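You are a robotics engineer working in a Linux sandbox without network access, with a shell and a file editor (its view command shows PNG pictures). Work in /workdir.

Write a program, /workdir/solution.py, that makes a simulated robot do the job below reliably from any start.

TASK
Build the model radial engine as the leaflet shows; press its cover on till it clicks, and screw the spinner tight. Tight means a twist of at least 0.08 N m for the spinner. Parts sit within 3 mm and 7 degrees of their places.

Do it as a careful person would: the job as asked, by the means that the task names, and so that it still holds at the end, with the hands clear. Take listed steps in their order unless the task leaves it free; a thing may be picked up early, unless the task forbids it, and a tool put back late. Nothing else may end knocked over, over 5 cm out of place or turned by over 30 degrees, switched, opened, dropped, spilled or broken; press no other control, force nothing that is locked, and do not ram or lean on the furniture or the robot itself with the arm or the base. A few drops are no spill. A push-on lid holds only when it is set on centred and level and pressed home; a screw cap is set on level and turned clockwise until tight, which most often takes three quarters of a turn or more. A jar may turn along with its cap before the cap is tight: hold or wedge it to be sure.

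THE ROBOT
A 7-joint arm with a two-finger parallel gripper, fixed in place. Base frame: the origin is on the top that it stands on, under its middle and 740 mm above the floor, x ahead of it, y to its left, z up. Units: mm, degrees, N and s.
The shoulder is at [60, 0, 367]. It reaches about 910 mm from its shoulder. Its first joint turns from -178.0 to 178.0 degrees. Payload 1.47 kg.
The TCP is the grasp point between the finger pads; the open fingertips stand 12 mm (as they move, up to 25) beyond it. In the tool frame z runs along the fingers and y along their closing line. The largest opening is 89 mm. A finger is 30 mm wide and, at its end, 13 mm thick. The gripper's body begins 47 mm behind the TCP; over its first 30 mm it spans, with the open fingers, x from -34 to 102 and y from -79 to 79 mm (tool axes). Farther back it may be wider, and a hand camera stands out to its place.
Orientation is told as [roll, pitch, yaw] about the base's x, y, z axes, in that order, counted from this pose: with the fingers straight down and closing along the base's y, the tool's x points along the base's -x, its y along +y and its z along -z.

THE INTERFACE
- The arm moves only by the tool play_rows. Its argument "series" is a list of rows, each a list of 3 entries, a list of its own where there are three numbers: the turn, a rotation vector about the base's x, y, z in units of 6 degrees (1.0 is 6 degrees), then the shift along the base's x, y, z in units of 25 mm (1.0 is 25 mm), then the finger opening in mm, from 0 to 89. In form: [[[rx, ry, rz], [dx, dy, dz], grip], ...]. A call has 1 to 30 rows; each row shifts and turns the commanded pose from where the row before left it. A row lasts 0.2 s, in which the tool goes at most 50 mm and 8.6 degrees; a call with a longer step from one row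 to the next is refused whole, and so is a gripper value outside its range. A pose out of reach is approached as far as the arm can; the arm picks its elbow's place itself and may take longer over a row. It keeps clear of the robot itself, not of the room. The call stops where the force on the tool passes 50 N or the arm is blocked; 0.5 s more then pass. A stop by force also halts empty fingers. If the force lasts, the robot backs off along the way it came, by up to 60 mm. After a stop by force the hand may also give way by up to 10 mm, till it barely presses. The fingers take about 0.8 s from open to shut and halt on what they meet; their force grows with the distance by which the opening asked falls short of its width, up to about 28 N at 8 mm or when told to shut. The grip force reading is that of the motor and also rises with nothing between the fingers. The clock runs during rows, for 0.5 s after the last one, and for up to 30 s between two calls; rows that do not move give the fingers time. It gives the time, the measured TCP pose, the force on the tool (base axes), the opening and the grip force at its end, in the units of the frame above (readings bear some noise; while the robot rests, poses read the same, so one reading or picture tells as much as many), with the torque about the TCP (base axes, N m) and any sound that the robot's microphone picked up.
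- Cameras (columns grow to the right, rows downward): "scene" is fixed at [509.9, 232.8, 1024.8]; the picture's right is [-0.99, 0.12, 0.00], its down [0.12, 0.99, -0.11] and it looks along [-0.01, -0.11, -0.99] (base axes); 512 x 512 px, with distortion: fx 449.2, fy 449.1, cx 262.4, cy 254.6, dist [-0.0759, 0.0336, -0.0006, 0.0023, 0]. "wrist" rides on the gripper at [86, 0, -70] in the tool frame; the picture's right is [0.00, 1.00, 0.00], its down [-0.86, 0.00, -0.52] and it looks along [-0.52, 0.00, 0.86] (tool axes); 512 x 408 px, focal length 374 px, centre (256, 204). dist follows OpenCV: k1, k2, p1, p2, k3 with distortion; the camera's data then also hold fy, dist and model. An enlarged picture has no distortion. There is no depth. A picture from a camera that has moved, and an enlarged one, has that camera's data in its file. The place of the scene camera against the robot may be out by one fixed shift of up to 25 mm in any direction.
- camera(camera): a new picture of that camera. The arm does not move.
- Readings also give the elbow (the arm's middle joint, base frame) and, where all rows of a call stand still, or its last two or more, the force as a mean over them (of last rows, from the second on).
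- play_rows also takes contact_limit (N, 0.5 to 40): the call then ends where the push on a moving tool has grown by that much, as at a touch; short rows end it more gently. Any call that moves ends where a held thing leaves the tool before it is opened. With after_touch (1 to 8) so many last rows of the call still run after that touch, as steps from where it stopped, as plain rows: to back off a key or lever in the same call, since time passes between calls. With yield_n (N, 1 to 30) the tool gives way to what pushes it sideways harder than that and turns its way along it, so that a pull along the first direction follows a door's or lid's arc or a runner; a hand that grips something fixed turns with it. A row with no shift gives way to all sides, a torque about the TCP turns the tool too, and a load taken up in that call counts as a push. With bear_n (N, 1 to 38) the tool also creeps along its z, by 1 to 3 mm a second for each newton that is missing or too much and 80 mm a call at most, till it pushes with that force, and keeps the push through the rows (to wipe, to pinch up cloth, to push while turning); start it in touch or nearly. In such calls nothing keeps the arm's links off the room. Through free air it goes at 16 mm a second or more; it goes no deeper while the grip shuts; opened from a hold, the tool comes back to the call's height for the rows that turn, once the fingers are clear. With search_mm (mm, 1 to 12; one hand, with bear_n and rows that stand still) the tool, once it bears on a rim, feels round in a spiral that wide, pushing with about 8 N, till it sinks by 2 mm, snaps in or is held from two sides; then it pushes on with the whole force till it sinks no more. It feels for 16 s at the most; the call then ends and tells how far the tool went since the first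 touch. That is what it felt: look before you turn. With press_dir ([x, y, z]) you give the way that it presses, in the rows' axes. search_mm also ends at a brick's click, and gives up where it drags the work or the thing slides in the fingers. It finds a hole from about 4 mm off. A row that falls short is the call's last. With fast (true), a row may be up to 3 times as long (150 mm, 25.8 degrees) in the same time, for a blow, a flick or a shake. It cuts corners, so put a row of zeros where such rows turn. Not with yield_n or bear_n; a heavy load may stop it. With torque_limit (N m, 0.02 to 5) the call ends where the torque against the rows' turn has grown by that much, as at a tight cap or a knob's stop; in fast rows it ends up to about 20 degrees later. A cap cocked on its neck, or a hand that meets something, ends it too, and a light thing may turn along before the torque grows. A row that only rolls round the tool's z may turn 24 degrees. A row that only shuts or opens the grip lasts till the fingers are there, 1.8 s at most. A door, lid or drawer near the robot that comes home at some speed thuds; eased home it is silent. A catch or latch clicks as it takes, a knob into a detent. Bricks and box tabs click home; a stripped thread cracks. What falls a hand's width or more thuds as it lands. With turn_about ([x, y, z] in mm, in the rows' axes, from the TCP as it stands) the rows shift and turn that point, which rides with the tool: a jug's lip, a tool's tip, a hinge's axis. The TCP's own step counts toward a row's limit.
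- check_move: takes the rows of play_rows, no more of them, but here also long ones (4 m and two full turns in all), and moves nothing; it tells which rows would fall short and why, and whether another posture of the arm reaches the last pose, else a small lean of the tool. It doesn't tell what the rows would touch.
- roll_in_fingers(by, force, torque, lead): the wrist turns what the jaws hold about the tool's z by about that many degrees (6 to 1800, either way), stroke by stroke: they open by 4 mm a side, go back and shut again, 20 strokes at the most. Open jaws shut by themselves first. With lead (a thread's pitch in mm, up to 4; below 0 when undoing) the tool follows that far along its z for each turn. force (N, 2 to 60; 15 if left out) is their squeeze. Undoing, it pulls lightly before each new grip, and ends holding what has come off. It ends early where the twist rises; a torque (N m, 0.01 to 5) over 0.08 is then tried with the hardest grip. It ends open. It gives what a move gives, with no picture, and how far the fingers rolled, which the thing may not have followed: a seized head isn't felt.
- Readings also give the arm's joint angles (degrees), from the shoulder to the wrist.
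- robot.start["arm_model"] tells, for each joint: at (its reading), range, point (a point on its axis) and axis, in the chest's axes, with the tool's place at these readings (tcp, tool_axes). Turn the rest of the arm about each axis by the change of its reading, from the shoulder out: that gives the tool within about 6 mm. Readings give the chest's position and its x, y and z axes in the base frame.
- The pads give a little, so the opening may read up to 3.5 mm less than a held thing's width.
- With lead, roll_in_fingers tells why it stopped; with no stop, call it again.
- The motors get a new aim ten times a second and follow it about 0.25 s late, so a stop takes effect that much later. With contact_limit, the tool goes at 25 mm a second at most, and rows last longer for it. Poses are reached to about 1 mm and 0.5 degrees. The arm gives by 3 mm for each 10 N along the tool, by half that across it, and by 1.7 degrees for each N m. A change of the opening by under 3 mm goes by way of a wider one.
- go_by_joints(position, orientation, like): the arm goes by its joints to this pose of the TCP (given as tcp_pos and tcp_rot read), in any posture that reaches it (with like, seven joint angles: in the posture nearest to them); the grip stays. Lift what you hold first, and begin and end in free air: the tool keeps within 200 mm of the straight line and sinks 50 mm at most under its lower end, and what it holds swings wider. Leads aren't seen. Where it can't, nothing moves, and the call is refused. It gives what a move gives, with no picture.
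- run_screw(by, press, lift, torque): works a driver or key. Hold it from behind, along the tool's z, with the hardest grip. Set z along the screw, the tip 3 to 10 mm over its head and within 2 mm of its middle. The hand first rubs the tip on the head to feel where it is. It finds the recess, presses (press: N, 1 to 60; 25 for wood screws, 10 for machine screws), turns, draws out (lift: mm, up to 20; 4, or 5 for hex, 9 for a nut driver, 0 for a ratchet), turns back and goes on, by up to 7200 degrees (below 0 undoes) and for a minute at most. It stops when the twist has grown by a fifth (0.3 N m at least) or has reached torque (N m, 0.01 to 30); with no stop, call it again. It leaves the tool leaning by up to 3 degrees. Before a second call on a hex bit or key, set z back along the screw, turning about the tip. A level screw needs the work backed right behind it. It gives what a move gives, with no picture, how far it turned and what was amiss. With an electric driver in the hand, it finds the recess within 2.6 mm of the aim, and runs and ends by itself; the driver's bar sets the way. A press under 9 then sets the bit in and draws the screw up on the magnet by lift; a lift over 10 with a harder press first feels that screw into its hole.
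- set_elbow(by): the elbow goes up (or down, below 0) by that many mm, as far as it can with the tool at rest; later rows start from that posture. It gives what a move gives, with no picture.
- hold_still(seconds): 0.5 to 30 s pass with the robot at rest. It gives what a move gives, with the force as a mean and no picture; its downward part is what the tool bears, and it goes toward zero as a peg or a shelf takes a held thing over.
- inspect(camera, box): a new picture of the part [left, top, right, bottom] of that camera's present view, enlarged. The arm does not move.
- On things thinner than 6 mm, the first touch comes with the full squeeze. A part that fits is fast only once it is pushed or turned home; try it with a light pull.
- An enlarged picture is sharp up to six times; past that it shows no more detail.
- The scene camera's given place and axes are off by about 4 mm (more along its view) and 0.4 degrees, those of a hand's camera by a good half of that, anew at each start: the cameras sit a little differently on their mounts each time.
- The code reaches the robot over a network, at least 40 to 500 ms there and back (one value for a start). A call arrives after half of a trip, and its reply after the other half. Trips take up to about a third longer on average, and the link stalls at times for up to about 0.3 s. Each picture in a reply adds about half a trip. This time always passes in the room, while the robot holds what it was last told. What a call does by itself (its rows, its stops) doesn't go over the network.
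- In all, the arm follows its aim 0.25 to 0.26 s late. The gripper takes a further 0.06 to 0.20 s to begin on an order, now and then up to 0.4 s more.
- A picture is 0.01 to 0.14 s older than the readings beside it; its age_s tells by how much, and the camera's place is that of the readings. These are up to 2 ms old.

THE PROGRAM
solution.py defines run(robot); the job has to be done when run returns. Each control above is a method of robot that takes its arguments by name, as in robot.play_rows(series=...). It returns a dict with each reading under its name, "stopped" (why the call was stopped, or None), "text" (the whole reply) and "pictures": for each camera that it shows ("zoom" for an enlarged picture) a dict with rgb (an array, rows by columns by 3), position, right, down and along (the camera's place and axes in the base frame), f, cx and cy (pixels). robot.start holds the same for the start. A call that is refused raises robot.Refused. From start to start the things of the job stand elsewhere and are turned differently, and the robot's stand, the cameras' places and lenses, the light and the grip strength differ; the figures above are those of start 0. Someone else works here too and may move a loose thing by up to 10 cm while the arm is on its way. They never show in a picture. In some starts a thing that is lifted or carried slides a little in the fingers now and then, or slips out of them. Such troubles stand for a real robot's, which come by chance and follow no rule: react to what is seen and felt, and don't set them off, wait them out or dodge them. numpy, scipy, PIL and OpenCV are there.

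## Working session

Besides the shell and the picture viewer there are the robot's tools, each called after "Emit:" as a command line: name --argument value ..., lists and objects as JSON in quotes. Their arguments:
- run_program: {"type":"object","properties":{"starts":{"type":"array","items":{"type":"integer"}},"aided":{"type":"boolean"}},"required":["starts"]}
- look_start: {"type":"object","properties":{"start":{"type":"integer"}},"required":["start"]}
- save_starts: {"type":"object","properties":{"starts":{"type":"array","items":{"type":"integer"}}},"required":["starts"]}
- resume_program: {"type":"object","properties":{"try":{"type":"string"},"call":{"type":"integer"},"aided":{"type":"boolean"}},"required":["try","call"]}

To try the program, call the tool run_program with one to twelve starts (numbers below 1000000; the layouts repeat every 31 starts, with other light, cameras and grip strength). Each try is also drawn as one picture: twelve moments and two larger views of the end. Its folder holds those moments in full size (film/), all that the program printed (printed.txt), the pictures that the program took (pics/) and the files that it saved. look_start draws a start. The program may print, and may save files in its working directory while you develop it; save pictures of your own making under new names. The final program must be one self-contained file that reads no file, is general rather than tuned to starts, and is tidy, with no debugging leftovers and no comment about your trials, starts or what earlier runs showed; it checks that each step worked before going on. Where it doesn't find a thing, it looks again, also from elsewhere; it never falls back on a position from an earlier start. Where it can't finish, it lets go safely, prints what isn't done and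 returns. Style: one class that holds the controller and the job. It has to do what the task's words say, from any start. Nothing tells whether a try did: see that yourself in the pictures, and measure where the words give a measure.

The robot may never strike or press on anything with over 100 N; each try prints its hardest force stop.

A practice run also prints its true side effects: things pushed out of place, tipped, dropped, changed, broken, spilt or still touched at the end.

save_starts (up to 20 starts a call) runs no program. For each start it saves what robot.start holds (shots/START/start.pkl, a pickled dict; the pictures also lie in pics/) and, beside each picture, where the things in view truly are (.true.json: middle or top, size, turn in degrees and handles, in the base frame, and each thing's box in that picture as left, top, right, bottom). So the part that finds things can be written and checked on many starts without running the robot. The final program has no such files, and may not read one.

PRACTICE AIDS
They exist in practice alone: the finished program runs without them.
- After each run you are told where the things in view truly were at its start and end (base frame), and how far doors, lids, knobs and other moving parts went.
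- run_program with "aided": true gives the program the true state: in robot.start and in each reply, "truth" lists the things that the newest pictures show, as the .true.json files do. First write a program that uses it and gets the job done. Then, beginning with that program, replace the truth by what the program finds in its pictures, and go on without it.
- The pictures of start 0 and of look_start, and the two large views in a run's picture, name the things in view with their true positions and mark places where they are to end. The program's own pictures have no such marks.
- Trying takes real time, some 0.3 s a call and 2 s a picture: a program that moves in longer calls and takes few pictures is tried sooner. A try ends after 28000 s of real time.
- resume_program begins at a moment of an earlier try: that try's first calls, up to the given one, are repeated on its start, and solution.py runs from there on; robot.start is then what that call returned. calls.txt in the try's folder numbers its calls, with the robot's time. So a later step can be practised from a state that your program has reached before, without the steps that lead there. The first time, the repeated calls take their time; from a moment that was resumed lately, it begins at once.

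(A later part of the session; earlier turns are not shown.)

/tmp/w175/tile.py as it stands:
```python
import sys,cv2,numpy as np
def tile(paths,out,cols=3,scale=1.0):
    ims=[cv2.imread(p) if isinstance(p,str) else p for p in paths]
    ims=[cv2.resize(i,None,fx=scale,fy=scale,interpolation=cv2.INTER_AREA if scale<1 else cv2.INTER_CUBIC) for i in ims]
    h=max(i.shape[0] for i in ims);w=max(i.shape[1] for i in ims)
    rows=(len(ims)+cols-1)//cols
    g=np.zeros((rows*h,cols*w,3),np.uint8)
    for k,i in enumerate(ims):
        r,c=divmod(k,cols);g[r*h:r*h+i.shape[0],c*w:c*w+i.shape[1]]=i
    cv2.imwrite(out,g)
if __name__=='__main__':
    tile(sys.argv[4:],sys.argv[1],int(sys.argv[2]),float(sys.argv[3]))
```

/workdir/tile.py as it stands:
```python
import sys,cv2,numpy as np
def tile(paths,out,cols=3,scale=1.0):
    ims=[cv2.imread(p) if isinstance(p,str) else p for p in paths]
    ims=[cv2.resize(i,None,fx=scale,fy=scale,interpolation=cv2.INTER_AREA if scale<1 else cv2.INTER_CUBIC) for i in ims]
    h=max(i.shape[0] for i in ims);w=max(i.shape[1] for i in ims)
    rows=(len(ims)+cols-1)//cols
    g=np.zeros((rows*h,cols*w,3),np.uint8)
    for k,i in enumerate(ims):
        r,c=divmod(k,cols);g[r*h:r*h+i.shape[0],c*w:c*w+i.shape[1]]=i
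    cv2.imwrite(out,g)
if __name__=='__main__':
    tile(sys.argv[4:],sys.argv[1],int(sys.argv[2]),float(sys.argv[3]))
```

View /workdir/runs/044_start195/film.png

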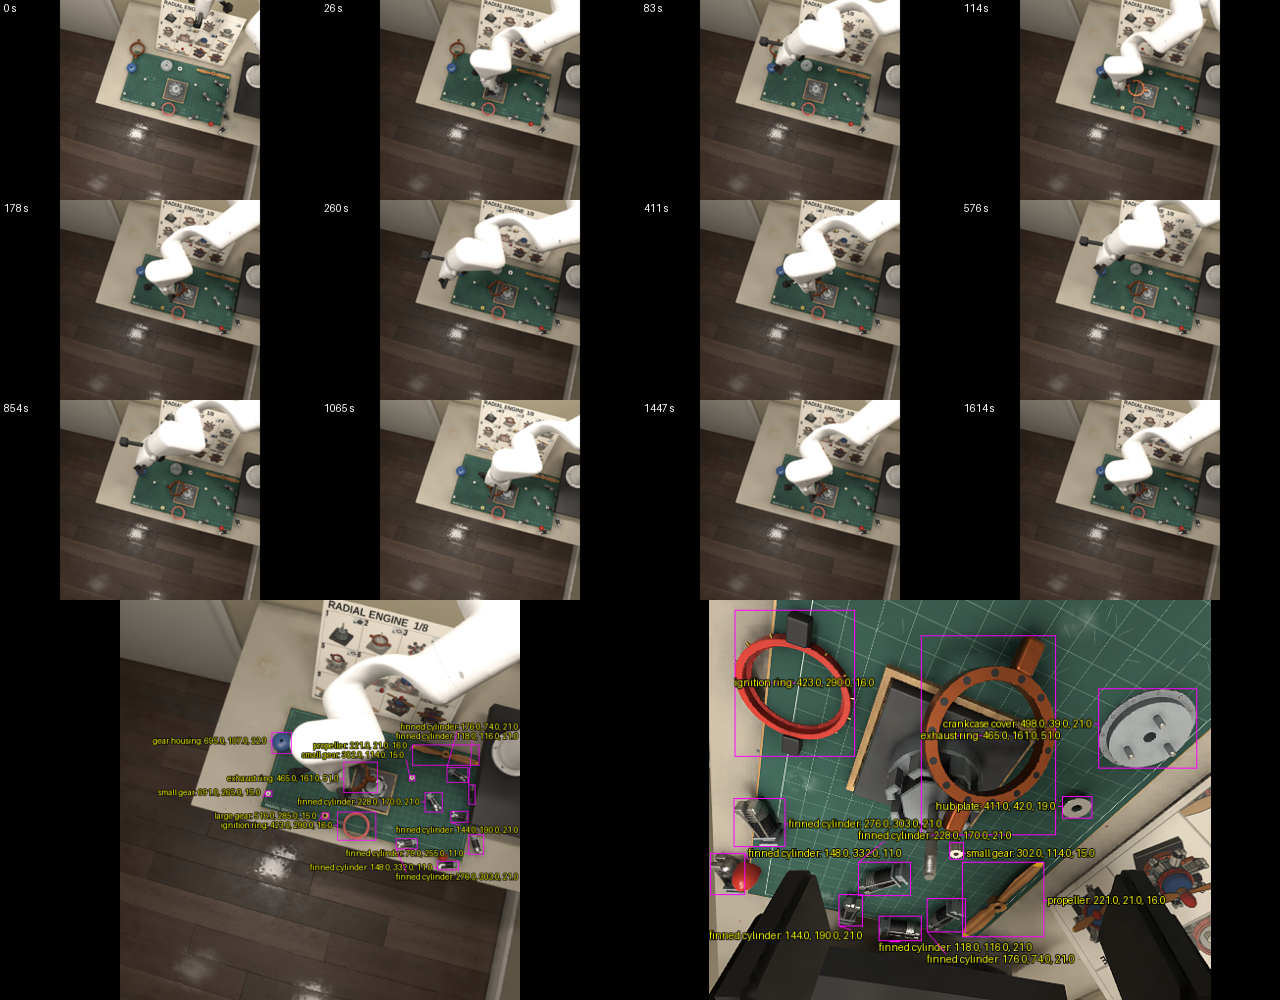

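```bash
cd /workdir && ls runs/044_start195/film runs/044_start195/pics | head -60; sed -n 40,60p runs/044_start195/calls.txt | cut -c1-250; ls runs/044_start195/ov00[45]*
```

```text
runs/044_start195/film:
00_0s.png
01_26s.png
02_83s.png
03_114s.png
04_178s.png
05_260s.png
06_411s.png
07_576s.png
08_854s.png
09_1065s.png
10_1447s.png
11_1614s.png

runs/044_start195/pics:
000_scene.json
000_scene.png
000_wrist.json
000_wrist.png
001_zoom.json
001_zoom.png
008_wrist.json
008_wrist.png
009_zoom.json
009_zoom.png
013_zoom.json
013_zoom.png
016_zoom.json
016_zoom.png
020_zoom.json
020_zoom.png
024_zoom.json
024_zoom.png
028_zoom.json
028_zoom.png
032_zoom.json
032_zoom.png
035_zoom.json
035_zoom.png
036_zoom.json
036_zoom.png
040_zoom.json
040_zoom.png
041_zoom.json
041_zoom.png
045_zoom.json
045_zoom.png
046_zoom.json
046_zoom.png
050_zoom.json
050_zoom.png
054_zoom.json
054_zoom.png
058_zoom.json
058_zoom.png
067_zoom.json
067_zoom.png
068_zoom.json
068_zoom.png
076_zoom.json
40 86.4 s inspect
41 87.2 s check_move
42 89.0 s play_rows
43 89.4 s inspect
44 93.5 s check_move
45 97.6 s play_rows
46 98.0 s inspect
47 101.0 s play_rows
48 103.9 s play_rows
49 105.6 s play_rows
50 108.3 s play_rows
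51 109.0 s check_move
52 113.5 s play_rows
53 113.8 s inspect
54 114.5 s inspect
55 116.3 s play_rows
56 118.4 s play_rows
57 120.1 s play_rows
58 121.2 s play_rows
59 121.8 s check_move
60 125.3 s play_rows
runs/044_start195/ov0043_1_study.jpg
runs/044_start195/ov0043_2_study.jpg
runs/044_start195/ov0046_3_go_in.jpg
runs/044_start195/ov0053_4_held.jpg
runs/044_start195/ov0054_5_refit_engine.jpg
```

```bash
cd /workdir && cat src/e_find.py
```

```text
# ---------------------------------------------------------------- finding loose parts
# Plans are pictures of the mat's plane with 1 mm cells; columns run along the mat's x, rows along its y.

PLAN_X, PLAN_Y = np.arange(-200.0, 330.0), np.arange(-410.0, 410.0)
PLAN = np.dstack([*np.meshgrid(PLAN_X, PLAN_Y), np.zeros((len(PLAN_Y), len(PLAN_X)))])


def off_mat(points):
    """How far points, given in the mat's frame, lie outside the mat (below 0: inside)."""
    x, y = points[..., 0], points[..., 1]
    return np.maximum.reduce([MAT_X[0] - x, x - MAT_X[1], MAT_Y[0] - y, y - MAT_Y[1]])


def ramp(value, low, high):
    return np.clip((value - low) / (high - low), 0, 1).astype(np.float32)


def backdrop(tone, zone):
    """The slowly changing colour that most of the zone has."""
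    small, zone = tone[::4, ::4], zone[::4, ::4]
    colour = plain = np.median(small[zone], axis=0) if zone.any() else np.zeros(3, np.float32)
    for _ in range(6):
        change = small - colour
        weight = (zone & (np.abs(change.mean(2)) < 0.13) & (change.std(2) < 0.035)).astype(np.float32)
        colour = ((cv2.GaussianBlur(small * weight[..., None], (0, 0), 4) + 1e-4 * plain)
                  / (cv2.GaussianBlur(weight, (0, 0), 4)[..., None] + 1e-4))
    return cv2.resize(colour.astype(np.float32), tone.shape[1::-1])


def make_plan(views, mat):
    """Maps of the plan: which view shows a cell best, and how much the cell stands out from mat and table."""
    rgb, odd = np.zeros(PLAN.shape, np.float32), np.zeros(PLAN.shape[:2], np.float32)
    source, margin, outside = np.zeros(odd.shape, int), np.zeros(odd.shape), off_mat(PLAN)
    for number, view in enumerate(views):
        flat, inside = plane_picture(view, mat, PLAN_X, PLAN_Y)
        tone = np.log(cv2.medianBlur(flat, 5).astype(np.float32) + 20)
        strange = np.ones(odd.shape, np.float32)
        for zone, near, limit in ((outside < -3, outside < 5, 0.5), ((outside > 3) & (outside < 45), outside > -5, 0.3)):
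            change = tone - backdrop(tone, zone & inside)
            strange[near] = np.minimum(strange, ramp(np.abs(change.mean(2)) + 2.5 * change.std(2), limit / 2, limit))[near]
        depth = ndimage.distance_transform_edt(np.pad(inside, 1))[1:-1, 1:-1]
        better = depth > margin
        rgb[better], odd[better], source[better], margin[better] = flat[better], strange[better], number, depth[better]
    light, window = np.log(rgb.mean(2) + 20), np.ones((7, 7))
    contrast = cv2.dilate(light, window) - cv2.erode(light, window)
    red, green, blue = np.moveaxis(cv2.blur(rgb, (3, 3)) + 5, -1, 0)
    solid = np.where(abs(outside) < 4, cv2.morphologyEx(odd, cv2.MORPH_OPEN, np.ones((4, 4))), odd)
    specks = cv2.morphologyEx(ramp(contrast, 0.12, 0.22), cv2.MORPH_CLOSE, window)
    specks = cv2.erode(specks, np.ones((9, 9))) * (outside > 7)
    solid[:, odd.mean(0) > 0.85] = specks[:, odd.mean(0) > 0.85] = 0
    busy = cv2.morphologyEx(solid * ramp(contrast, 0.2, 0.5), cv2.MORPH_CLOSE, np.ones((3, 3)))
    return Record(source=source, odd=np.maximum(odd, ramp(contrast, 0.08, 0.16)), cues={
        "solid": np.maximum(solid, 0.8 * specks), "busy": np.maximum(busy, 0.8 * specks),
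        "warm": solid * ramp(red / blue, 1.35, 1.7), "red": solid * ramp(red / green, 1.5, 2.0),
        "blue": solid * ramp(blue / green, 1.15, 1.35), "pale": solid * ramp(np.minimum(red, blue), 60, 100)})


def find_leaflet(plan, mat):
    """The leaflet's frame: under the middle of its lower edge, with x pointing the way it leans."""
    grid = np.dstack([*np.meshgrid(np.arange(-100, 101.0), np.arange(-250, 251.0)), np.zeros((501, 201))])
    marks = cv2.morphologyEx(plan.odd, cv2.MORPH_CLOSE, np.ones((11, 11))) * (PLAN_X > MAT_X[1] + 12)
    marks *= clearance(np.zeros((2000, 2000)), apply(mat, PLAN)[..., None, :]) > 0
    best = (-1.0, None)
    for yaw in range(-20, 21):
        x, y, _ = np.moveaxis(apply(turn(-Z * yaw), grid), -1, 0)
        stencil = np.where((x > 0) & (abs(y) < LEAFLET_HALF), 1.0, -1.0) * ((abs(x) < 20) & (abs(y) < LEAFLET_HALF + 25))
        score = cv2.filter2D(marks, -1, stencil.astype(np.float32), borderType=cv2.BORDER_CONSTANT) / (40 * LEAFLET_HALF)
        score[abs(PLAN_Y) > 130] = -1
        cell = np.unravel_index(score.argmax(), score.shape)
        if score.max() > best[0]:
            best = (score.max(), mat @ shift(PLAN[cell] + (3, 0, -MAT_TOP)) @ turn(Z * yaw))
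    return best[1] if best[0] > 0.4 else None


def shadow_on_plan(points, view, mat):
    """The plan's cells (column, row) at which a view shows these points."""
    eye, points = apply(inverse(mat), view.eye), apply(inverse(mat), points)
    return (eye + (points - eye) * eye[2] / (eye[2] - points[..., 2:]))[..., :2] - PLAN[0, 0, :2]


def painted(size, triangles):
    mask = np.zeros(size, np.uint8)
    for corners in np.rint(triangles * 8).astype(np.int32):
        cv2.fillConvexPoly(mask, corners, 1, shift=3)
    return mask


def mat_share(model, pose, view):
    """How much of the shape's place in the view shows the green mat instead."""
    inside = cv2.erode(painted(view.rgb.shape[:2], project(view, apply(pose, model.triangles))), np.ones((3, 3))) > 0
    return float(np.mean(greenness(view.rgb[inside]) > 0.1)) if inside.any() else 0.0


def overflow(model, pose, view):
    """How much of the band just outside the shape's place in the view is covered with edges."""
    outside = ndimage.distance_transform_edt(1 - painted(view.rgb.shape[:2], project(view, apply(pose, model.triangles))))
    band = abs(outside * distance(pose[:3, 3], view.eye) / view.f - 2.5) < 1.5
    steps = cv2.morphologyEx(view.tone.mean(2), cv2.MORPH_GRADIENT, np.ones((3, 3)))
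    return float(ramp(steps[band], 5, 12).mean()) if band.any() else 0.0


def spots(cue, part, count):
    """The places (cell, turn in degrees) where the part's top view covers most of the cue and little lies round it."""
    half = int(part.radius) + 8
    yaws = np.arange(0, 180, 300 / part.radius) if part.period in (180, 360) else [0]
    scores = []
    for yaw in yaws:
        inner = painted((2 * half + 1,) * 2, apply(turn(Z * yaw), part.rough.triangles)[..., :2] + half)
        outer = cv2.dilate(inner, np.ones((15, 15))) - cv2.dilate(inner, np.ones((7, 7)))
        scores.append(cv2.filter2D(cue, -1, inner / inner.sum() - 0.7 * outer / outer.sum(), borderType=cv2.BORDER_CONSTANT))
    score = np.max(scores, axis=0) * (off_mat(PLAN) < 90)
    found = []
    while len(found) < count and score.max() > 0.45:
        cell = np.unravel_index(score.argmax(), score.shape)
        found.append((cell, yaws[np.argmax([s[cell] for s in scores])], float(score[cell])))
        cv2.circle(score, (int(cell[1]), int(cell[0])), int(np.clip(part.radius, 14, 24)), 0, -1)
    return found


def sunk(part, pose, mat):
    """How far the part reaches below the mat or the table (below 0: it is above them)."""
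    points = apply(inverse(mat) @ pose, part.model.points)
    return float(np.max(np.minimum(-off_mat(points) * 3, 0).clip(-MAT_TOP) - points[:, 2]))


def resting_poses(part, rest, place, eye, mat, yaw=None):
    """Ways for a part that is seen at place from eye to lie on the mat, on the table or across the mat's edge."""
    local = apply(inverse(mat), place)
    outside = off_mat(local)
    outward = unit([off_mat(local + d) - off_mat(local - d) for d in (8 * X, 8 * Y)] + [0]) @ mat[:3, :3].T
    rolled = not part.period and abs(rest[2, 2]) < 0.5
    stances = [(0, MAT_TOP + height) for height in {0, part.raised} if outside < 12] + [(0, 0)] * int(outside > -8)
    if -10 < outside < part.radius + 10 and not rolled:
        stances += [(part.tilt * share, 0) for share in (0.3, 0.55, 0.8, 1)]
    step = np.clip(200 / part.radius, 2, 15)
    yaws = np.arange(0, 360 if rolled else part.period or 1, step)
    if yaw is not None:
        yaws = yaws[abs(wrap(yaws - yaw, 180)) < 2.1 * step]
    poses = []
    for spin, (tilt, floor) in itertools.product(yaws, stances):
        pose = shift(place) @ turn(np.cross(Z, outward) * tilt) @ turn(Z * spin) @ rest @ shift(-part.middle)
        rise = floor - apply(pose, part.rough.points)[:, 2].min()
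        poses.append(shift((eye - place) / (eye - place)[2] * rise) @ pose)
    return poses


def doubt_on_mat(part, pose, views, mat):
    """What speaks against a part lying in that pose."""
    return (0.01 * abs(sunk(part, pose, mat) + part.raised) + 0.4 * mat_share(part.rough, pose, views[0])
            + sum(0.7 * overflow(part.rough, pose, view) for view in views[1:2]) + 0.1 * (pose[2, 2] < 0.5 and not part.period))


def lying_fits(part, place, views, mat, yaw=None, span=9, keep=2):
    """Likely poses, with their matches, of a part that lies near place in one of its usual ways."""
    belief = np.diag([0, 0, 1, 0.1, 0.1, 0]) if len(views) == 1 else np.diag([0, 0, 0.1, 0.01, 0.01, 0])
    fits = []
    for rest in part.rests:
        guesses = resting_poses(part, rest, place, views[0].eye, mat, yaw)
        count = keep * (1 + (rest[2, 2] > 0.5 or len(views) > 1))
        poses = search(part.rough, guesses, views, apply(guesses[0], part.middle), span, part.cell, count)
        fits += [fit(part.model, pose, views, prior=(pose, belief)) for pose in poses]
    return fits


def tumbled_fits(part, place, views, span=12):
    """Likely poses, with their matches, of a part near place that may be turned in any way."""
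    step = np.clip(420 / part.radius, 7, 15)
    count = int(41253 / step ** 2)
    heights = 1 - (2 * np.arange(count) + 1) / count
    axes = [level(137.508 * k) * np.sqrt(1 - z * z) + Z * z for k, z in enumerate(heights)
            if (part.radius < 40 or abs(z) > 0.64) and (z > 0 or part.name not in REVERSIBLE)]
    guesses = [shift(place) @ turn(swing(Z, axis)) @ turn(Z * spin) @ shift(-part.middle)
               for axis in axes for spin in np.arange(0, part.period or 1, step)]
    poses = []
    for view in views:
        ray = (view.eye - place) / (view.eye - place)[2]
        poses += [shift(ray * rise) @ pose for pose in search(part.rough, guesses, [view], place, span, part.cell, 50)
                  for rise in range(-12, 13, 3)]
    fits = []
    for pose in search(part.rough, poses, views, place, 3, part.cell, 120):
        if len(fits) < 30 and all(np.abs(apply(pose - other, 15 * np.eye(3))).max() > 3.5 for other, _ in fits):
            fits.append((pose, fit(part.model, pose, views, (2, 1.2, 0.6, 0.3, 0.15))))
    return [result for _, result in fits]


def likeliest(part, fits, views, mat):
    return max(fits, key=lambda entry: entry[1] - doubt_on_mat(part, entry[0], views, mat))


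def find_parts(views, plan, mat, known, wanted, doubted):
    """Loose parts in the survey's views. known: (pose, shape) of other things; wanted: (part, count) pairs;
    doubted: places where something was taken for a part before. Small parts look alike and compete for their places."""
    free, items = np.ones(plan.odd.shape, np.float32), []

    def explain(pose, model):
        cell = np.clip(np.rint(apply(inverse(mat), pose[:3, 3]) - PLAN[0, 0]).astype(int)[1::-1], 0, np.array(free.shape) - 1)
        triangles = shadow_on_plan(apply(pose, model.triangles), views[plan.source[tuple(cell)]], mat)
        free[cv2.dilate(painted(free.shape, triangles), np.ones((7, 7))) > 0] = 0

    def candidates(part, count):
        for cell, yaw, score in spots(plan.cues[part.cue] * free, part, count + (5 if part.radius < 15 else 2)):
            view, yaw = views[plan.source[cell]], yaw + heading(mat[:3, 0]) if part.name in ("cylinder", "propeller") else None
            pose, match = likeliest(part, lying_fits(part, apply(mat, PLAN[cell]), [view], mat, yaw), [view], mat)
            middle = apply(pose, part.middle)
            if match + score > part.match + 0.55 and mat_share(part.model, pose, view) < 0.25:
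                doubt = 0.25 * (pose[2, 2] < 0.5) + 0.4 * sum(distance(middle, place) < 14 for place in doubted)
                yield Record(part=part, pose=pose, middle=middle, match=match, merit=match + score - doubt, studied=False)

    for pose, model in known:
        explain(pose, model)
    for _, group in itertools.groupby(wanted, lambda entry: entry[0].radius < 14 or entry[0].name):
        missing, chosen = {part.name: (part, count) for part, count in group}, []
        for item in sorted((item for entry in missing.values() for item in candidates(*entry)), key=lambda item: -item.merit):
            apart = all(distance(item.middle, other.middle) > min(item.part.radius + other.part.radius - 3, 20)
                        for other in chosen)
            if apart and sum(other.part is item.part for other in chosen) < missing[item.part.name][1]:
                explain(item.pose, item.part.model)
                chosen.append(item)
        items += chosen
    return items


def changed(now, before):
    """Where a view of the engine differs from an earlier one from the same viewpoint."""
    xs, ys = ((np.arange(size) - centre) / now.f for size, centre in zip(now.rgb.shape[1::-1], now.centre))
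    rays = np.dstack([*np.meshgrid(xs, ys), np.ones(now.rgb.shape[:2])]) @ now.axes
    points = now.eye + rays * (MAT_TOP + 35 - now.eye[2]) / rays[..., 2:]
    new, earlier = (np.log(cv2.GaussianBlur(view.rgb.astype(np.float32), (0, 0), 1.0) + 25) for view in (now, before))
    gaps, window = [], np.ones((3, 3))

    def beyond(image, other):
        return image - np.clip(image, cv2.erode(other, window), cv2.dilate(other, window))

    for motion in (np.eye(4), before.engine @ inverse(now.engine)):
        old = pixels(earlier, project(before, apply(motion, points)))
        old += np.median(new - old, axis=(0, 1))
        gap = beyond(new, old) - beyond(old, new)
        gaps.append(np.abs(gap.mean(2)) + 3 * gap.std(2))
    mask = cv2.morphologyEx(np.uint8(np.minimum(*gaps) > 0.25), cv2.MORPH_OPEN, window)
    return cv2.morphologyEx(mask, cv2.MORPH_CLOSE, cv2.getStructuringElement(cv2.MORPH_ELLIPSE, (11, 11)))


def lumps(part, views, changes, heights):
    """Up to two places on or against the engine where both views show a change of about the part's size."""
    steps, side = np.arange(-100, 101, 2.5), int(part.radius * 0.8) | 1
    grid = apply(views[0].engine, np.stack(np.meshgrid(steps, steps, np.arange(1, 135, 2.5), indexing="ij"), -1))
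    filled = (grid[..., 2] > height_under(heights, grid)) & (grid[..., 2] < height_under(widened(heights, 20), grid) + 30)
    for view, change in zip(views, changes):
        filled &= pixels(np.pad(change[1:-1, 1:-1], 1), project(view, grid).reshape(len(grid), -1, 2)).reshape(filled.shape) > 0
    bulk = ndimage.uniform_filter(filled.astype(np.float32), side, mode="constant") * (2.5 * side) ** 3
    found = []
    while len(found) < 2 and bulk.max() > 0.1 * ConvexHull(part.rough.points).volume:
        place = peak = grid[np.unravel_index(bulk.argmax(), bulk.shape)]
        for _ in range(4):
            near = filled & (np.linalg.norm(grid - place, axis=-1) < part.radius * 1.2 + 3)
            place = grid[near].mean(0) if near.any() else place
        bulk[np.linalg.norm(grid - peak, axis=-1) < part.radius * 1.2 + 3] = 0
        if distance(place[:2], views[0].engine[:2, 3]) < 90 and all(distance(place, other) > part.radius for other in found):
            found.append(place)
    return found


def agreement(part, pose, views, changes, others):
    """How much of the part in that pose, as far as the others do not hide it, lies on the changes in the views."""
    points = apply(pose, part.rough.triangles.mean(1))
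    points, hiding = np.vstack([points, apply(pose, part.rough.points)]), np.vstack([apply(p, m.triangles) for p, m in others])
    shown = [project(view, points[~hidden(view.eye, points, hiding, 2.0)]) for view in views]
    marks = [pixels(cv2.dilate(change, np.ones((5, 5))), uv[None]).ravel() for uv, change in zip(shown, changes)]
    return float(np.concatenate(marks).sum() / max(sum(map(len, marks)), len(points) * 0.8))
```

```bash
cd /workdir && python3 tile.py /tmp/a.png 3 0.9 runs/044_start195/film/02_83s.png runs/044_start195/film/03_114s.png runs/044_start195/film/04_178s.png runs/044_start195/ov0046_3_go_in.jpg runs/044_start195/ov0053_4_held.jpg runs/044_start195/ov0054_5_refit_engine.jpg; cat src/c_vision.py
```

```text
# ---------------------------------------------------------------- fitting shapes to pictures

UPRIGHT = np.diag([0, 0, 1e4, 1e4, 1e4, 0])
FINE = (0.8, 0.4, 0.2, 0.15)  # the stages of a fit that starts near its end


def make_view(picture, error=np.zeros(6), hiding=None):
    """A picture with its camera; error is the camera's shift and turn on its mount, hiding the fingers."""
    axes = np.array([picture["right"], picture["down"], picture["along"]], float)
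    u, _, vt = np.linalg.svd(axes)
    axes = u @ vt
    tone = np.sqrt(np.asarray(picture["rgb"], np.float32) + 8) * 16
    return Record(picture=picture, rgb=np.asarray(picture["rgb"], np.uint8), hiding=hiding,
                  tone=cv2.GaussianBlur(tone, (0, 0), 0.8), f=float(picture["f"]),
                  centre=np.array([picture["cx"], picture["cy"]], float) - 0.5,
                  eye=picture["position"] + error[:3] @ axes, axes=turn(error[3:])[:3, :3] @ axes)


def screened(view, placed):
    """The view, in which these (pose, shape) pairs may hide things too."""
    hiding = np.vstack([view.hiding] + [apply(pose, model.triangles) for pose, model in placed])
    return Record(**{**vars(view), "hiding": hiding})


def project(view, points):
    local = (points - view.eye) @ view.axes.T
    return local[..., :2] / np.maximum(local[..., 2:], 1.0) * view.f + view.centre


def pixels(image, uv):
    uv = np.asarray(uv, np.float32)
    return cv2.remap(image, uv[..., 0], uv[..., 1], cv2.INTER_LINEAR, borderMode=cv2.BORDER_REPLICATE)


def hidden(eye, points, triangles, slack=0.4):
    """Which points lie behind one of the triangles, seen from eye."""
    a, b, c = (triangles - eye).transpose(1, 0, 2)
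    normal = np.cross(b - a, c - a)
    depth = np.sum(normal * a, axis=1)
    front = depth < 0
    a, b, c = a[front], b[front], c[front]
    rays = (points - eye).astype(np.float32)
    hit = rays @ np.cross(a, b).T.astype(np.float32) <= 0
    hit &= rays @ np.cross(b, c).T.astype(np.float32) <= 0
    hit &= rays @ np.cross(c, a).T.astype(np.float32) <= 0
    i, j = np.nonzero(hit)
    facing = np.minimum(np.sum(rays[i] * normal[front][j], axis=1), -1e-9)
    ahead = (1 - depth[front][j] / facing) * np.linalg.norm(rays[i], axis=1) > slack
    return np.bincount(i[ahead], minlength=len(points)) > 0


def outline(model, eye, exact=True):
    """Indices of the edge samples that show from eye, which is given in the model's frame."""
    facing = np.einsum("nij,nj->ni", model.normals, unit(eye - model.points))
    rim = facing[:, 0] * facing[:, 1] < 0
    index = np.nonzero(np.where(model.sharp, facing.max(1) > 0.03, rim))[0]
    return index[~hidden(eye, model.points[index], model.triangles)] if exact else index


def find_edges(model, pose, view, reach):
    """For each edge sample in sight: the steps of colour within reach (mm) across its edge."""
    index = outline(model, apply(inverse(pose), view.eye))
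    points = apply(pose, model.points[index])
    uv = project(view, points)
    along = project(view, points + 0.1 * model.tangents[index] @ pose[:3, :3].T) - uv
    scale = view.f / distance(pose[:3, 3], view.eye)
    keep = np.all((uv > 3) & (uv < np.array(view.rgb.shape[1::-1]) - 4), axis=1)
    keep &= np.linalg.norm(along, axis=1) > 0.02 * scale
    if view.hiding is not None and keep.any():
        keep &= ~hidden(view.eye, points, view.hiding)
    if keep.sum() < 5:
        return None
    index, uv, along = index[keep], uv[keep], unit(along[keep])
    across = along[:, ::-1] * (1, -1)
    steps = np.arange(-np.ceil(reach * scale) - 3, np.ceil(reach * scale) + 4)
    probes = uv[:, None] + steps[:, None] * across[:, None]
    strip = np.array([pixels(view.tone, probes + k * along[:, None]) for k in (-2, 0, 2)])
    slope = np.linalg.norm(strip.mean(0)[:, 2:] - strip.mean(0)[:, :-2], axis=2) / 2
    skew = np.linalg.norm(strip[2] - strip[0], axis=2)[:, 1:-1] / 4
    left, mid, right = slope[:, :-2], slope[:, 1:-1], slope[:, 2:]
    strength = mid ** 2 / (mid ** 2 + 36 + 12 * skew[:, 1:-1] ** 2) * ((mid > left) & (mid >= right))
    offsets = steps[2:-2] + np.clip((left - right) / np.minimum(2 * (left + right - 2 * mid), -1e-6), -0.5, 0.5)
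    best = np.argsort(-strength, axis=1)[:, :8]
    return Record(points=model.points[index], uv=uv, across=across, scale=scale,
                  offsets=np.take_along_axis(offsets, best, 1), strength=np.take_along_axis(strength, best, 1))


def edge_terms(edges, pose, view, sigma):
    """Misses (mm), weights, world points and the misses' gradients for one view's edges."""
    points = apply(pose, edges.points)
    now = np.sum((project(view, points) - edges.uv) * edges.across, axis=1)
    gaps = (edges.offsets - now[:, None]) / edges.scale
    sigma = max(sigma, 0.7 / edges.scale)
    pull = edges.strength * np.exp(-0.5 * (gaps / sigma) ** 2)
    miss = np.sum(pull ** 2 * gaps, axis=1) / (np.sum(pull ** 2, axis=1) + 1e-12)
    local = (points - view.eye) @ view.axes.T
    gradient = np.c_[edges.across, -np.sum(edges.across * local[:, :2], axis=1) / local[:, 2]]
    gradient *= view.f / edges.scale / local[:, 2:]
    return miss, pull.max(1), points, gradient @ view.axes


def nudged(pose, step):
    return shift(step[:3]) @ turn(step[3:], pose[:3, 3]) @ pose


def fit(model, pose, views, sigmas=(1.2, 0.6, 0.3, 0.15), prior=None):
    """Pull a pose onto the pictures' edges. prior: (pose, 6 x 6 information). Gives pose and match (0 to 1)."""
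    match = 0.0
    for sigma in sigmas:
        seen = [(e, v) for v in views if (e := find_edges(model, pose, v, 3 * sigma)) is not None]
        if not seen:
            return pose, 0.0
        for _ in range(5):
            miss, weight, points, gradient = map(np.concatenate, zip(*[edge_terms(e, pose, v, sigma) for e, v in seen]))
            rows = np.c_[gradient, np.radians(np.cross(points - pose[:3, 3], gradient))]
            trust = weight / (4 * sigma) ** 2
            lhs, rhs = rows.T @ (rows * trust[:, None]) + np.diag([0.02] * 3 + [0.01] * 3), rows.T @ (trust * miss)
            if prior is not None:
                lhs += prior[1]
                rhs += prior[1] @ np.r_[prior[0][:3, 3] - pose[:3, 3], rotvec_between(pose, prior[0])]
            pose = nudged(pose, 1.3 * np.linalg.solve(lhs, rhs))
        match = float(weight.mean())
    return pose, match


def best_of(fits):
    return max(fits, key=lambda entry: entry[1])


def evidence(model, pose, views):
    """How many of the shape's edge samples the pictures bear out; unlike the match, it does not grow by hiding some."""
    return sum(edge_terms(e, pose, v, 0.15)[1].sum() for v in views if (e := find_edges(model, pose, v, 0.5)) is not None)


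def rough_mounting(model, pose, centre, pictures):
    """An upright model's pose and the camera's shift on its mount, from where each picture alone shows the model."""
    rows, places = [np.c_[np.zeros((3, 2)), 0.1 * np.eye(3)]], [np.zeros(3)]
    for view in map(make_view, pictures):
        seen, match = fit(model, search(model, [pose], [view], centre, 12, 0.7)[0], [view], prior=(pose, UPRIGHT))
        ray = centre - view.eye
        rows.append(match * np.c_[np.eye(2), (np.outer(ray / ray[2], Z) - np.eye(3))[:2] @ view.axes.T])
        places.append(match * (seen - pose)[:2, 3])
    answer = np.linalg.lstsq(np.vstack(rows), np.concatenate(places), rcond=None)[0]
    return shift(*answer[:2], 0) @ pose, np.r_[answer[2:], 0, 0, 0]


def calibrate(model, pose, error, pictures, sigmas=(0.8, 0.4, 0.2, 0.12)):
    """Fit an upright model at a known height together with the hand camera's mounting error."""
    free = [0, 1, 5, 6, 7, 8, 9, 10, 11]
    belief = np.r_[np.zeros(6), np.full(3, 1 / 3.0 ** 2), np.full(3, 1 / 0.25 ** 2)]
    for sigma in sigmas:
        edges = [find_edges(model, pose, make_view(p, error), 3 * sigma) for p in pictures]
        for _ in range(5):
            lhs, rhs, weights = np.diag(belief + 1e-3), -belief * np.r_[np.zeros(6), error], []
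            for seen, picture in zip(edges, pictures):
                if seen is None:
                    continue
                view = make_view(picture, error)
                miss, weight, points, gradient = edge_terms(seen, pose, view, sigma)
                rows = np.c_[gradient, np.radians(np.cross(points - pose[:3, 3], gradient)), -gradient @ view.axes.T,
                             np.radians(np.cross(points - view.eye, gradient)) @ view.axes.T]
                trust = weight / (6 * sigma) ** 2
                lhs += rows.T @ (rows * trust[:, None])
                rhs += rows.T @ (trust * miss)
                weights.append(weight)
            step = np.zeros(12)
            step[free] = 1.3 * np.linalg.solve(lhs[np.ix_(free, free)], rhs[free])
            pose, error = nudged(pose, step[:6]), error + step[6:]
    return pose, error, float(np.concatenate(weights).mean()) if weights else 0.0


def plane_picture(view, frame, xs, ys, image=None):
    """The picture laid onto the plane z = 0 of frame (rows along ys), and where the camera saw that plane."""
    points = apply(frame, np.dstack([*np.meshgrid(xs, ys), np.zeros((len(ys), len(xs)))]))
    uv = project(view, points)
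    inside = np.all((uv >= 0) & (uv <= np.array(view.rgb.shape[1::-1]) - 1), axis=2)
    return pixels(view.rgb if image is None else image, uv), inside & ((points - view.eye) @ view.axes[2] > 0)


def edge_maps(view, centre, half, cell):
    """On the level plane through centre: how near each cell is to an edge of each of twelve directions."""
    steps = np.arange(-half, half + 1) * cell
    blur = max(0.4 * cell * view.f / distance(centre, view.eye), 0.3)
    flat, inside = plane_picture(view, shift(centre), steps, steps, cv2.GaussianBlur(view.tone, (0, 0), blur))
    gx, gy = cv2.Sobel(flat, cv2.CV_32F, 1, 0) / 8, cv2.Sobel(flat, cv2.CV_32F, 0, 1) / 8
    xx, yy, xy = np.sum(gx * gx, 2), np.sum(gy * gy, 2), np.sum(gx * gy, 2)
    energy, normal = xx + yy, 0.5 * np.arctan2(2 * xy, xx - yy)
    strength = energy / (energy + 50) * ndimage.binary_erosion(inside, iterations=2)
    maps = [strength * np.cos(normal - np.pi * (k / 12 + 0.5)) ** 12 for k in range(12)]
    return np.array([cv2.GaussianBlur(cv2.dilate(m.astype(np.float32), np.ones((3, 3))), (0, 0), 1.0) for m in maps])


def search(model, guesses, views, centre, span, cell, keep=6):
    """Slide each guessed pose over a level square of +-span; gives the poses that cover most edges."""
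    size = np.linalg.norm(apply(guesses[0], model.points) - centre, axis=1).max()
    reach, half = int(span / cell), int((span + 1.4 * size + 8) / cell)
    windows = [np.lib.stride_tricks.sliding_window_view(edge_maps(v, centre, half, cell), (2 * reach + 1,) * 2, (1, 2))
               for v in views]
    found = []
    for guess in guesses:
        total, count = np.zeros((2 * reach + 1,) * 2, np.float32), 0
        for view, window in zip(views, windows):
            index = outline(model, apply(inverse(guess), view.eye))
            points = apply(guess, model.points[index])
            ends = np.array([points, points + model.tangents[index] @ guess[:3, :3].T]) - view.eye
            ends = (view.eye + ends * (centre[2] - view.eye[2]) / ends[..., 2:] - centre)[..., :2] / cell
            way = ends[1] - ends[0]
            bins = np.rint(np.arctan2(way[:, 1], way[:, 0]) * 12 / np.pi).astype(int) % 12
            column, row = np.clip(np.rint(ends[0]).astype(int) + half - reach, 0, 2 * (half - reach)).T
            total += window[bins, row, column].sum(0)
            count += len(index)
        row, column = np.unravel_index(total.argmax(), total.shape)
        found.append((total.max() / max(count, 1), shift((column - reach) * cell, (row - reach) * cell, 0) @ guess))
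    return [pose for _, pose in sorted(found, key=lambda entry: -entry[0])[:keep]]


def greenness(rgb):
    red, green, blue = np.moveaxis(rgb.astype(np.float32), -1, 0)
    return (green - red - 2 * np.maximum(blue - 1.15 * green, 0)) / (red + green + 10)


def find_mat(views):
    """The engine's frame, roughly and up to a half turn, from the green mat round it."""
    steps = np.arange(-1100, 1101, 5.0)
    votes = np.zeros((len(steps),) * 2, np.float32)
    for view in views:
        flat, inside = plane_picture(view, shift(0, 0, MAT_TOP), steps, steps, cv2.blur(view.rgb, (3, 3)))
        votes = np.where(inside & (greenness(flat) > 0.1), 1, np.where(inside & (votes == 0), -1, votes)).astype(np.float32)
    grid = np.dstack([*np.meshgrid(*[np.arange(-400, 401, 5.0)] * 2), np.zeros((161, 161))])
    best = (-1.0, np.eye(4))
    for yaw in range(0, 360, 3):
        x, y, _ = np.moveaxis(apply(turn(-Z * yaw), grid), -1, 0)
        outside = np.maximum.reduce([MAT_X[0] - x, x - MAT_X[1], MAT_Y[0] - y, y - MAT_Y[1]])
        stencil = np.where((outside < 0) & (np.maximum(abs(x), abs(y)) > 61), 1.0, -1.0 * (outside < 40))
        score = cv2.filter2D(votes, -1, stencil.astype(np.float32), borderType=cv2.BORDER_CONSTANT) / np.abs(stencil).sum()
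        row, column = np.unravel_index(score.argmax(), score.shape)
        if score.max() > best[0]:
            best = (float(score.max()), shift(steps[column], steps[row], MAT_TOP) @ turn(Z * yaw))
    return best[1]
```

View /tmp/a.png

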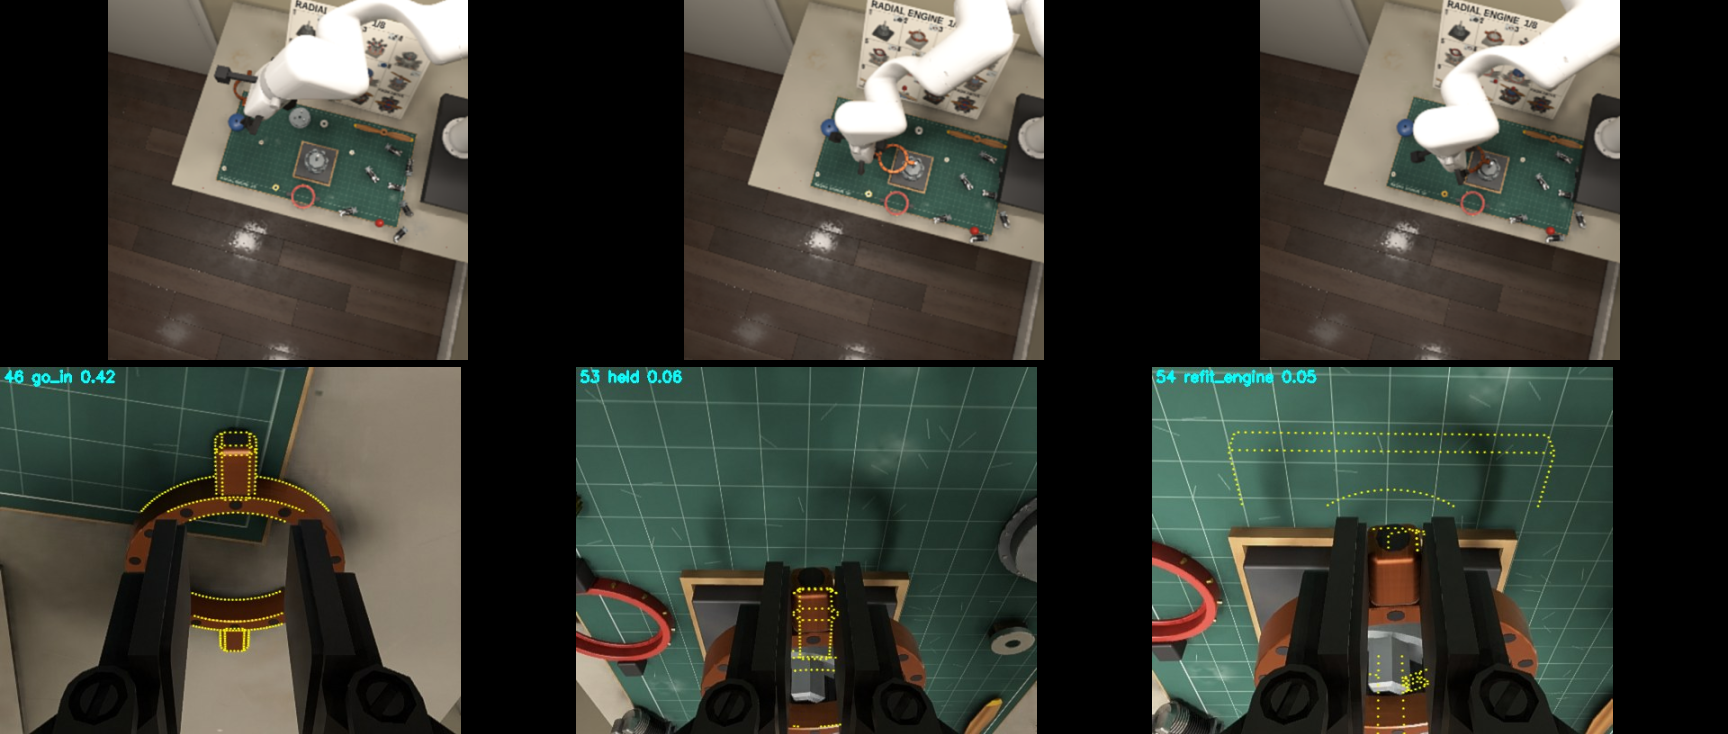

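```bash
cd /workdir && cat src/b_kit.py | head -120; cat dev.py | head -60; cat runs/044_start195/pics/067_zoom.json | head -30
```

```text
# ---------------------------------------------------------------- the kit
# The engine's frame lies on the mat under the shaft; its x points through the slot that faces the leaflet.

MAT_TOP = 10.0
MAT_X, MAT_Y = (-134.7, 176.2), (-298.0, 298.3)
PLINTH_TOP, SLOT_FLOOR, CASE_TOP, SHAFT_TOP = 16.0, 34.0, 56.0, 116.0
COVER_TOP, PIN_TOP, PIN_CIRCLE = 65.5, 77.9, 17.6
ORDER = (["exhaust ring"] + ["cylinder"] * 7 + ["cover", "ignition ring"] + ["small gear"] * 3
         + ["large gear", "housing", "propeller", "hub plate", "spinner"])
SEAT_HEIGHT = {"exhaust ring": PLINTH_TOP, "cylinder": 35.1, "cover": CASE_TOP, "ignition ring": 58.1, "small gear": COVER_TOP,
               "large gear": COVER_TOP, "housing": COVER_TOP, "propeller": 88.7, "hub plate": 99.6, "spinner": 103.7}
REVERSIBLE = ("exhaust ring", "propeller", "hub plate", "large gear", "small gear")
ENTRY_HEIGHT = {"exhaust ring": CASE_TOP, "cylinder": CASE_TOP, "ignition ring": COVER_TOP, "small gear": PIN_TOP}


def crankcase_solids():
    slope = np.tan(np.pi / 7)
    sevenths = [turn(Z * 360 * k / 7) for k in range(7)]
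    core = ((23.0, SLOT_FLOOR), (23.0, CASE_TOP - 1.3), (21.85, CASE_TOP))
    posts = [convex([(x, side * y, z) for z, b in ((SLOT_FLOOR, 0), (CASE_TOP - 1.25, 0), (CASE_TOP - 0.25, 1.2))
                     for x, y in ((27 + b, 6.4 + b), (33, 6.4 + b), (33, 33 * slope), (27 + b, (27 + b) * slope))])
             for side in (1, -1)]
    return [block((-54.6, 54.6), (-54.6, 54.6), (6.5, PLINTH_TOP)),
            lathe([(0, PLINTH_TOP), (36.6, PLINTH_TOP), (36.6, SLOT_FLOOR), (0, SLOT_FLOOR)]),
            convex([apply(t, (r, r * slope, z)) for t in sevenths for r, z in core]),
            lathe([(0, CASE_TOP), (4, CASE_TOP), (4, SHAFT_TOP - 1), (3, SHAFT_TOP), (0, SHAFT_TOP)], 24),
            *[moved(t, post) for t in sevenths for post in posts]]


def cylinder_solids():
    """Its x runs from the T-shaped foot to the rocker boxes, which are on top."""
    foot = convex([(x, side * (9 - b), z) for x in (-27, -23.8) for side in (1, -1) for z, b in ((0, 1), (1, 0), (19.2, 0))])
    solids = [foot, block((-23.8, -16.8), (-6, 6), (3.8, 15.7)), block((-16.8, -14.5), (-10.95, 10.95), (0, 19.3)),
              rod((-14.5, 0, 10), (9.7, 0, 10), 9.95, 24), rod((9.7, 0, 10), (18.6, 0, 10), 9.95, 24)]
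    for side in (1, -1):
        solids += [block((19.8, 27.4), (side * 2.0, side * 9.5), (10.2, 21.2), 1.0),
                   rod((-14.5, side * 4.0, 20.2), (19.8, side * 6.2, 20.2), 0.7, 6)]
    return solids


def propeller_solids():
    stations = [(11, 0.01, 0), (11, 5.9, -0.3), (30, 9.2, 2.9), (62, 11.2, 2.5), (92, 7.2, 1.1), (100, 3, 0.5), (100, 0.01, 0)]
    blade = loft([[(x, w, 5.8 + rise), (x, 0, 5.8 + w / 9), (x, -w, 5.8 - rise), (x, 0, 5.8 - w / 9)]
                  for x, w, rise in stations])
    return [tube(4.4, 11.95, 10.9), blade, moved(turn(Z * 180), blade)]


def tube(bore, radius, height, sides=48):
    return lathe([(bore, 0), (radius, 0), (radius, height), (bore, height)], sides)


def gear(bore, radius):
    """Its faces show the teeth's mean radius, its flanks their tips."""
    return lathe([(bore, 0), (radius, 0), (radius + 0.7, 1.6), (radius + 0.7, 8.4), (radius, 10), (bore, 10)], 36)


def kit_part(name, solids, period, cue, match, tilt, rests=(), crease=28.0, raised=0.0):
    """period: the turn about z after which the part looks the same (0 for a round one); cue: how it shows;
    match: the least that its edges match a picture of it; tilt: how far it may lean on the mat's edge;
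    rests: turns to its other ways of lying; raised: the height of the rails that it comes on."""
    corners = np.vstack([solid[0] for solid in solids])
    radius = np.linalg.norm(corners[:, :2], axis=1).max()
    spacing = np.clip(radius / 18, 1.0, 2.0)
    middle, foot = Z * corners[:, 2].max() / 2, np.abs(corners[corners[:, 2] < 0.5, 1]).max()
    model = shape(solids, spacing, crease)
    return Record(name=name, period=period, cue=cue, match=match, tilt=tilt, raised=raised, radius=radius, middle=middle,
                  cell=np.clip(radius / 25, 0.7, 1.2),
                  topple=0.6 * np.degrees(np.arctan2(foot, middle[2])), rests=[np.eye(4)] + [turn(rest) for rest in rests],
                  turns=np.array([turn(Z * yaw) for yaw in range(0, 360, period or 15)]),
                  model=model, rough=shape(solids, 2 * spacing, crease), grasps=grasps_of(name, model))


def build_kit():
    exhaust = [tube(37.7, 45.85, 11.7, 64)] + [block((s * 42, s * 68.1), (-7, 7), (0, 11.6), 2.3) for s in (1, -1)]
    ignition = [lathe([(30.5, 0), (38, 0), (38, 8.2), (33.6, 8.2), (33.6, 1.1), (30.5, 1.1)], 64)]
    ignition += [block((s * 36.3, s * 54), (-6.5, 6.5), (0, 11.3), 1.1) for s in (1, -1)]
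    cover = [lathe([(4.4, 0), (35.5, 0), (35.5, 2.1), (29.85, 2.1), (29.85, 9.5), (4.4, 9.5)], 64)]
    pin = lathe([(0, 9.5), (2.55, 9.5), (2.55, 21.1), (1.8, 21.9), (0, 21.9)], 16)
    cover += [moved(shift(level(120 * k) * PIN_CIRCLE), pin) for k in range(3)]
    housing = lathe([(4.35, 0), (29.4, 0), (29.4, 13.8), (26.5, 17.7), (22.6, 19.7), (13, 22), (4.35, 23.2)], 64)
    spinner = lathe([(0, 0), (12.85, 0), (13.1, 13.2), (10, 21.6), (4.2, 27), (0, 27.1)])
    parts = [kit_part("exhaust ring", exhaust, 180, "warm", 0.3, 12),
             kit_part("ignition ring", ignition, 180, "warm", 0.3, 16),
             kit_part("propeller", propeller_solids(), 180, "warm", 0.4, 8),
             kit_part("housing", [housing], 0, "blue", 0.25, 20, crease=40),
             kit_part("spinner", [spinner], 0, "red", 0.3, 40, [Y * 90], crease=60),
             kit_part("cover", cover, 120, "pale", 0.3, 16),
             kit_part("cylinder", cylinder_solids(), 360, "busy", 0.22, 36, [X * 90, X * -90]),
             kit_part("hub plate", [tube(4.6, 12.9, 4.1)], 0, "solid", 0.4, 24, raised=7.0),
             kit_part("large gear", [gear(4.4, 9.15)], 0, "solid", 0.3, 60, [Y * 90]),
             kit_part("small gear", [gear(2.86, 6.76)], 0, "busy", 0.3, 60, [Y * 90])]
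    return {part.name: part for part in parts}


MAT = shape([block(MAT_X, MAT_Y, (-MAT_TOP, 0))], 5.0)
FRAME = shape([block((-62, 62), (-62, 62), (0, 6.5))], 5.0)
RAILS = shape([block((127, 143), (-4, 16), (0, 6.8))], 5.0)
WALL_X, LEAFLET_HALF, LEAFLET_TOP = 485.0, 214.0, 240.0
WALL = shape([block((WALL_X - 15, 1500), (-1000, 1000), (0, 1500))], 500.0)
LEAFLET = shape([block((x, x + 6), (-LEAFLET_HALF, LEAFLET_HALF), (0, x + 8)) for x in np.arange(0, LEAFLET_TOP, 6)], 50.0)
import json,glob,pickle,numpy as np,cv2,time
np.set_printoptions(precision=2,suppress=True,linewidth=150)
for f in sorted(glob.glob('/workdir/src/[a-y]_*.py')): exec(compile(open(f).read(),f,'exec'))
from tile import tile
def draw(model,pose,view,col=(0,255,255),im=None,up=1):
    if im is None: im=cv2.resize(view.rgb[:,:,::-1],None,fx=up,fy=up,interpolation=cv2.INTER_CUBIC).copy()
    i=outline(model,apply(inverse(pose),view.eye)); P=apply(pose,model.points[i])
    if view.hiding is not None: P=P[~hidden(view.eye,P,view.hiding)]
    for u,v in (project(view,P)+.5)*up-.5: cv2.circle(im,(int(u*16),int(v*16)),12,col,-1,cv2.LINE_AA,4)
    return im
def ps(p): return f"{p[:3,3]} yaw {heading(p[:3,0]):.2f} tilt {angle(p[:3,2],Z):.2f}"
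def fit_dims(make,dims,pose,pics,error,free_pose=range(6),free_cam=False,sigmas=(1.2,.8,.5,.3,.2,.12,.12),fixed=()):
    dims=dict(dims); names=[k for k in dims if k not in fixed]; d0=dict(dims); n=len(names)
    for sigma in sigmas:
      for rep in range(2):
        m=make(**dims); D=[]
        for k in names:
            m2=make(**{**dims,k:dims[k]+.002}); dist,j=cKDTree(np.c_[m2.points,np.abs(m2.tangents)]).query(np.c_[m.points,np.abs(m.tangents)]); D.append((m2.points[j]-m.points)/.002*(dist<.02)[:,None])
        D=np.array(D).reshape(n,len(m.points),3); tree=cKDTree(m.points)
        E=[find_edges(m,pose,make_view(p,error),3*sigma) for p in pics]; I=[tree.query(e.points)[1] for e in E]; base=[e.points.copy() for e in E]
        dd=np.zeros(n)
        for it in range(4):
            lhs=np.diag(np.r_[np.full(6,.01),np.full(3,.01),np.full(3,1),np.full(n,.3)]); rhs=np.zeros(12+n); W=[];M=[]
            for e,i,b,p in zip(E,I,base,pics):
                v=make_view(p,error); e.points=b+np.einsum('k,kij->ij',dd,D[:,i])
                miss,w,P,g=edge_terms(e,pose,v,sigma)
                rows=np.c_[g,np.radians(np.cross(P-pose[:3,3],g)),-g@v.axes.T,np.radians(np.cross(P-v.eye,g))@v.axes.T,np.einsum('kij,ij->ik',D[:,i],g@pose[:3,:3])]
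                t=w/(4*sigma)**2; lhs+=rows.T@(rows*t[:,None]); rhs+=rows.T@(t*miss); W.append(w); M.append(miss)
            fr=list(free_pose)+(list(range(6,12)) if free_cam else [])+list(range(12,12+n))
            s=np.zeros(12+n); s[fr]=np.linalg.solve(lhs[np.ix_(fr,fr)],rhs[fr])
            pose=nudged(pose,s[:6]); error=error+s[6:12]; dd+=s[12:]
        for k,x in zip(names,dd): dims[k]+=x
    print(ps(pose),'err',error,'match',np.array([w.mean() for w in W]),'rms',np.sqrt(np.average(np.concatenate(M)**2,weights=np.concatenate(W))).round(3)); print({k:round(float(v),2) for k,v in dims.items()})
    return dims,pose,error
def load_pic(png):
    d=json.load(open(png[:-4]+'.json')); d={k:(np.array(v) if isinstance(v,list) else v) for k,v in d.items()}
    d['rgb']=cv2.imread(png)[:,:,::-1].copy(); return d
def load_survey(s):
    r=sorted(glob.glob(f'/workdir/runs/00[89]_start{s}'))[-1]; st=pickle.load(open(r+'/state.pkl','rb'))
    return st['engine'],[make_view(load_pic(p),st['err']) for p in sorted(glob.glob(r+'/pics/*zoom.png'))[-6:]],st['err']
SURV=[1,2,3,4,7,9,10,11,12,13,15]
def run_dir(s): return glob.glob(f'/workdir/runs/02[56]_start{s}')[0]
def load_survey(s):
    if s<31:
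        r=sorted(glob.glob(f'/workdir/runs/00[89]_start{s}'))[-1]; st=pickle.load(open(r+'/state.pkl','rb'))
        return st['engine'],[make_view(load_pic(p),st['err']) for p in sorted(glob.glob(r+'/pics/*zoom.png'))[-6:]],st['err']
    r=run_dir(s); st=pickle.load(open(r+'/surveyed.pkl','rb'))['s']
    return st['engine'],[make_view(load_pic(p),st['camera_error']) for p in sorted(glob.glob(r+'/pics/*zoom.png'))[6:12]],st['camera_error']
{"position": [632.5, 171.3, 154.8], "right": [0.0103, -0.9999, 0.0026], "down": [-0.7508, -0.006, 0.6606], "along": [-0.6605, -0.0087, -0.7508], "f": 447.1, "cx": 256.6, "cy": 163.9, "age_s": 0.029}
```

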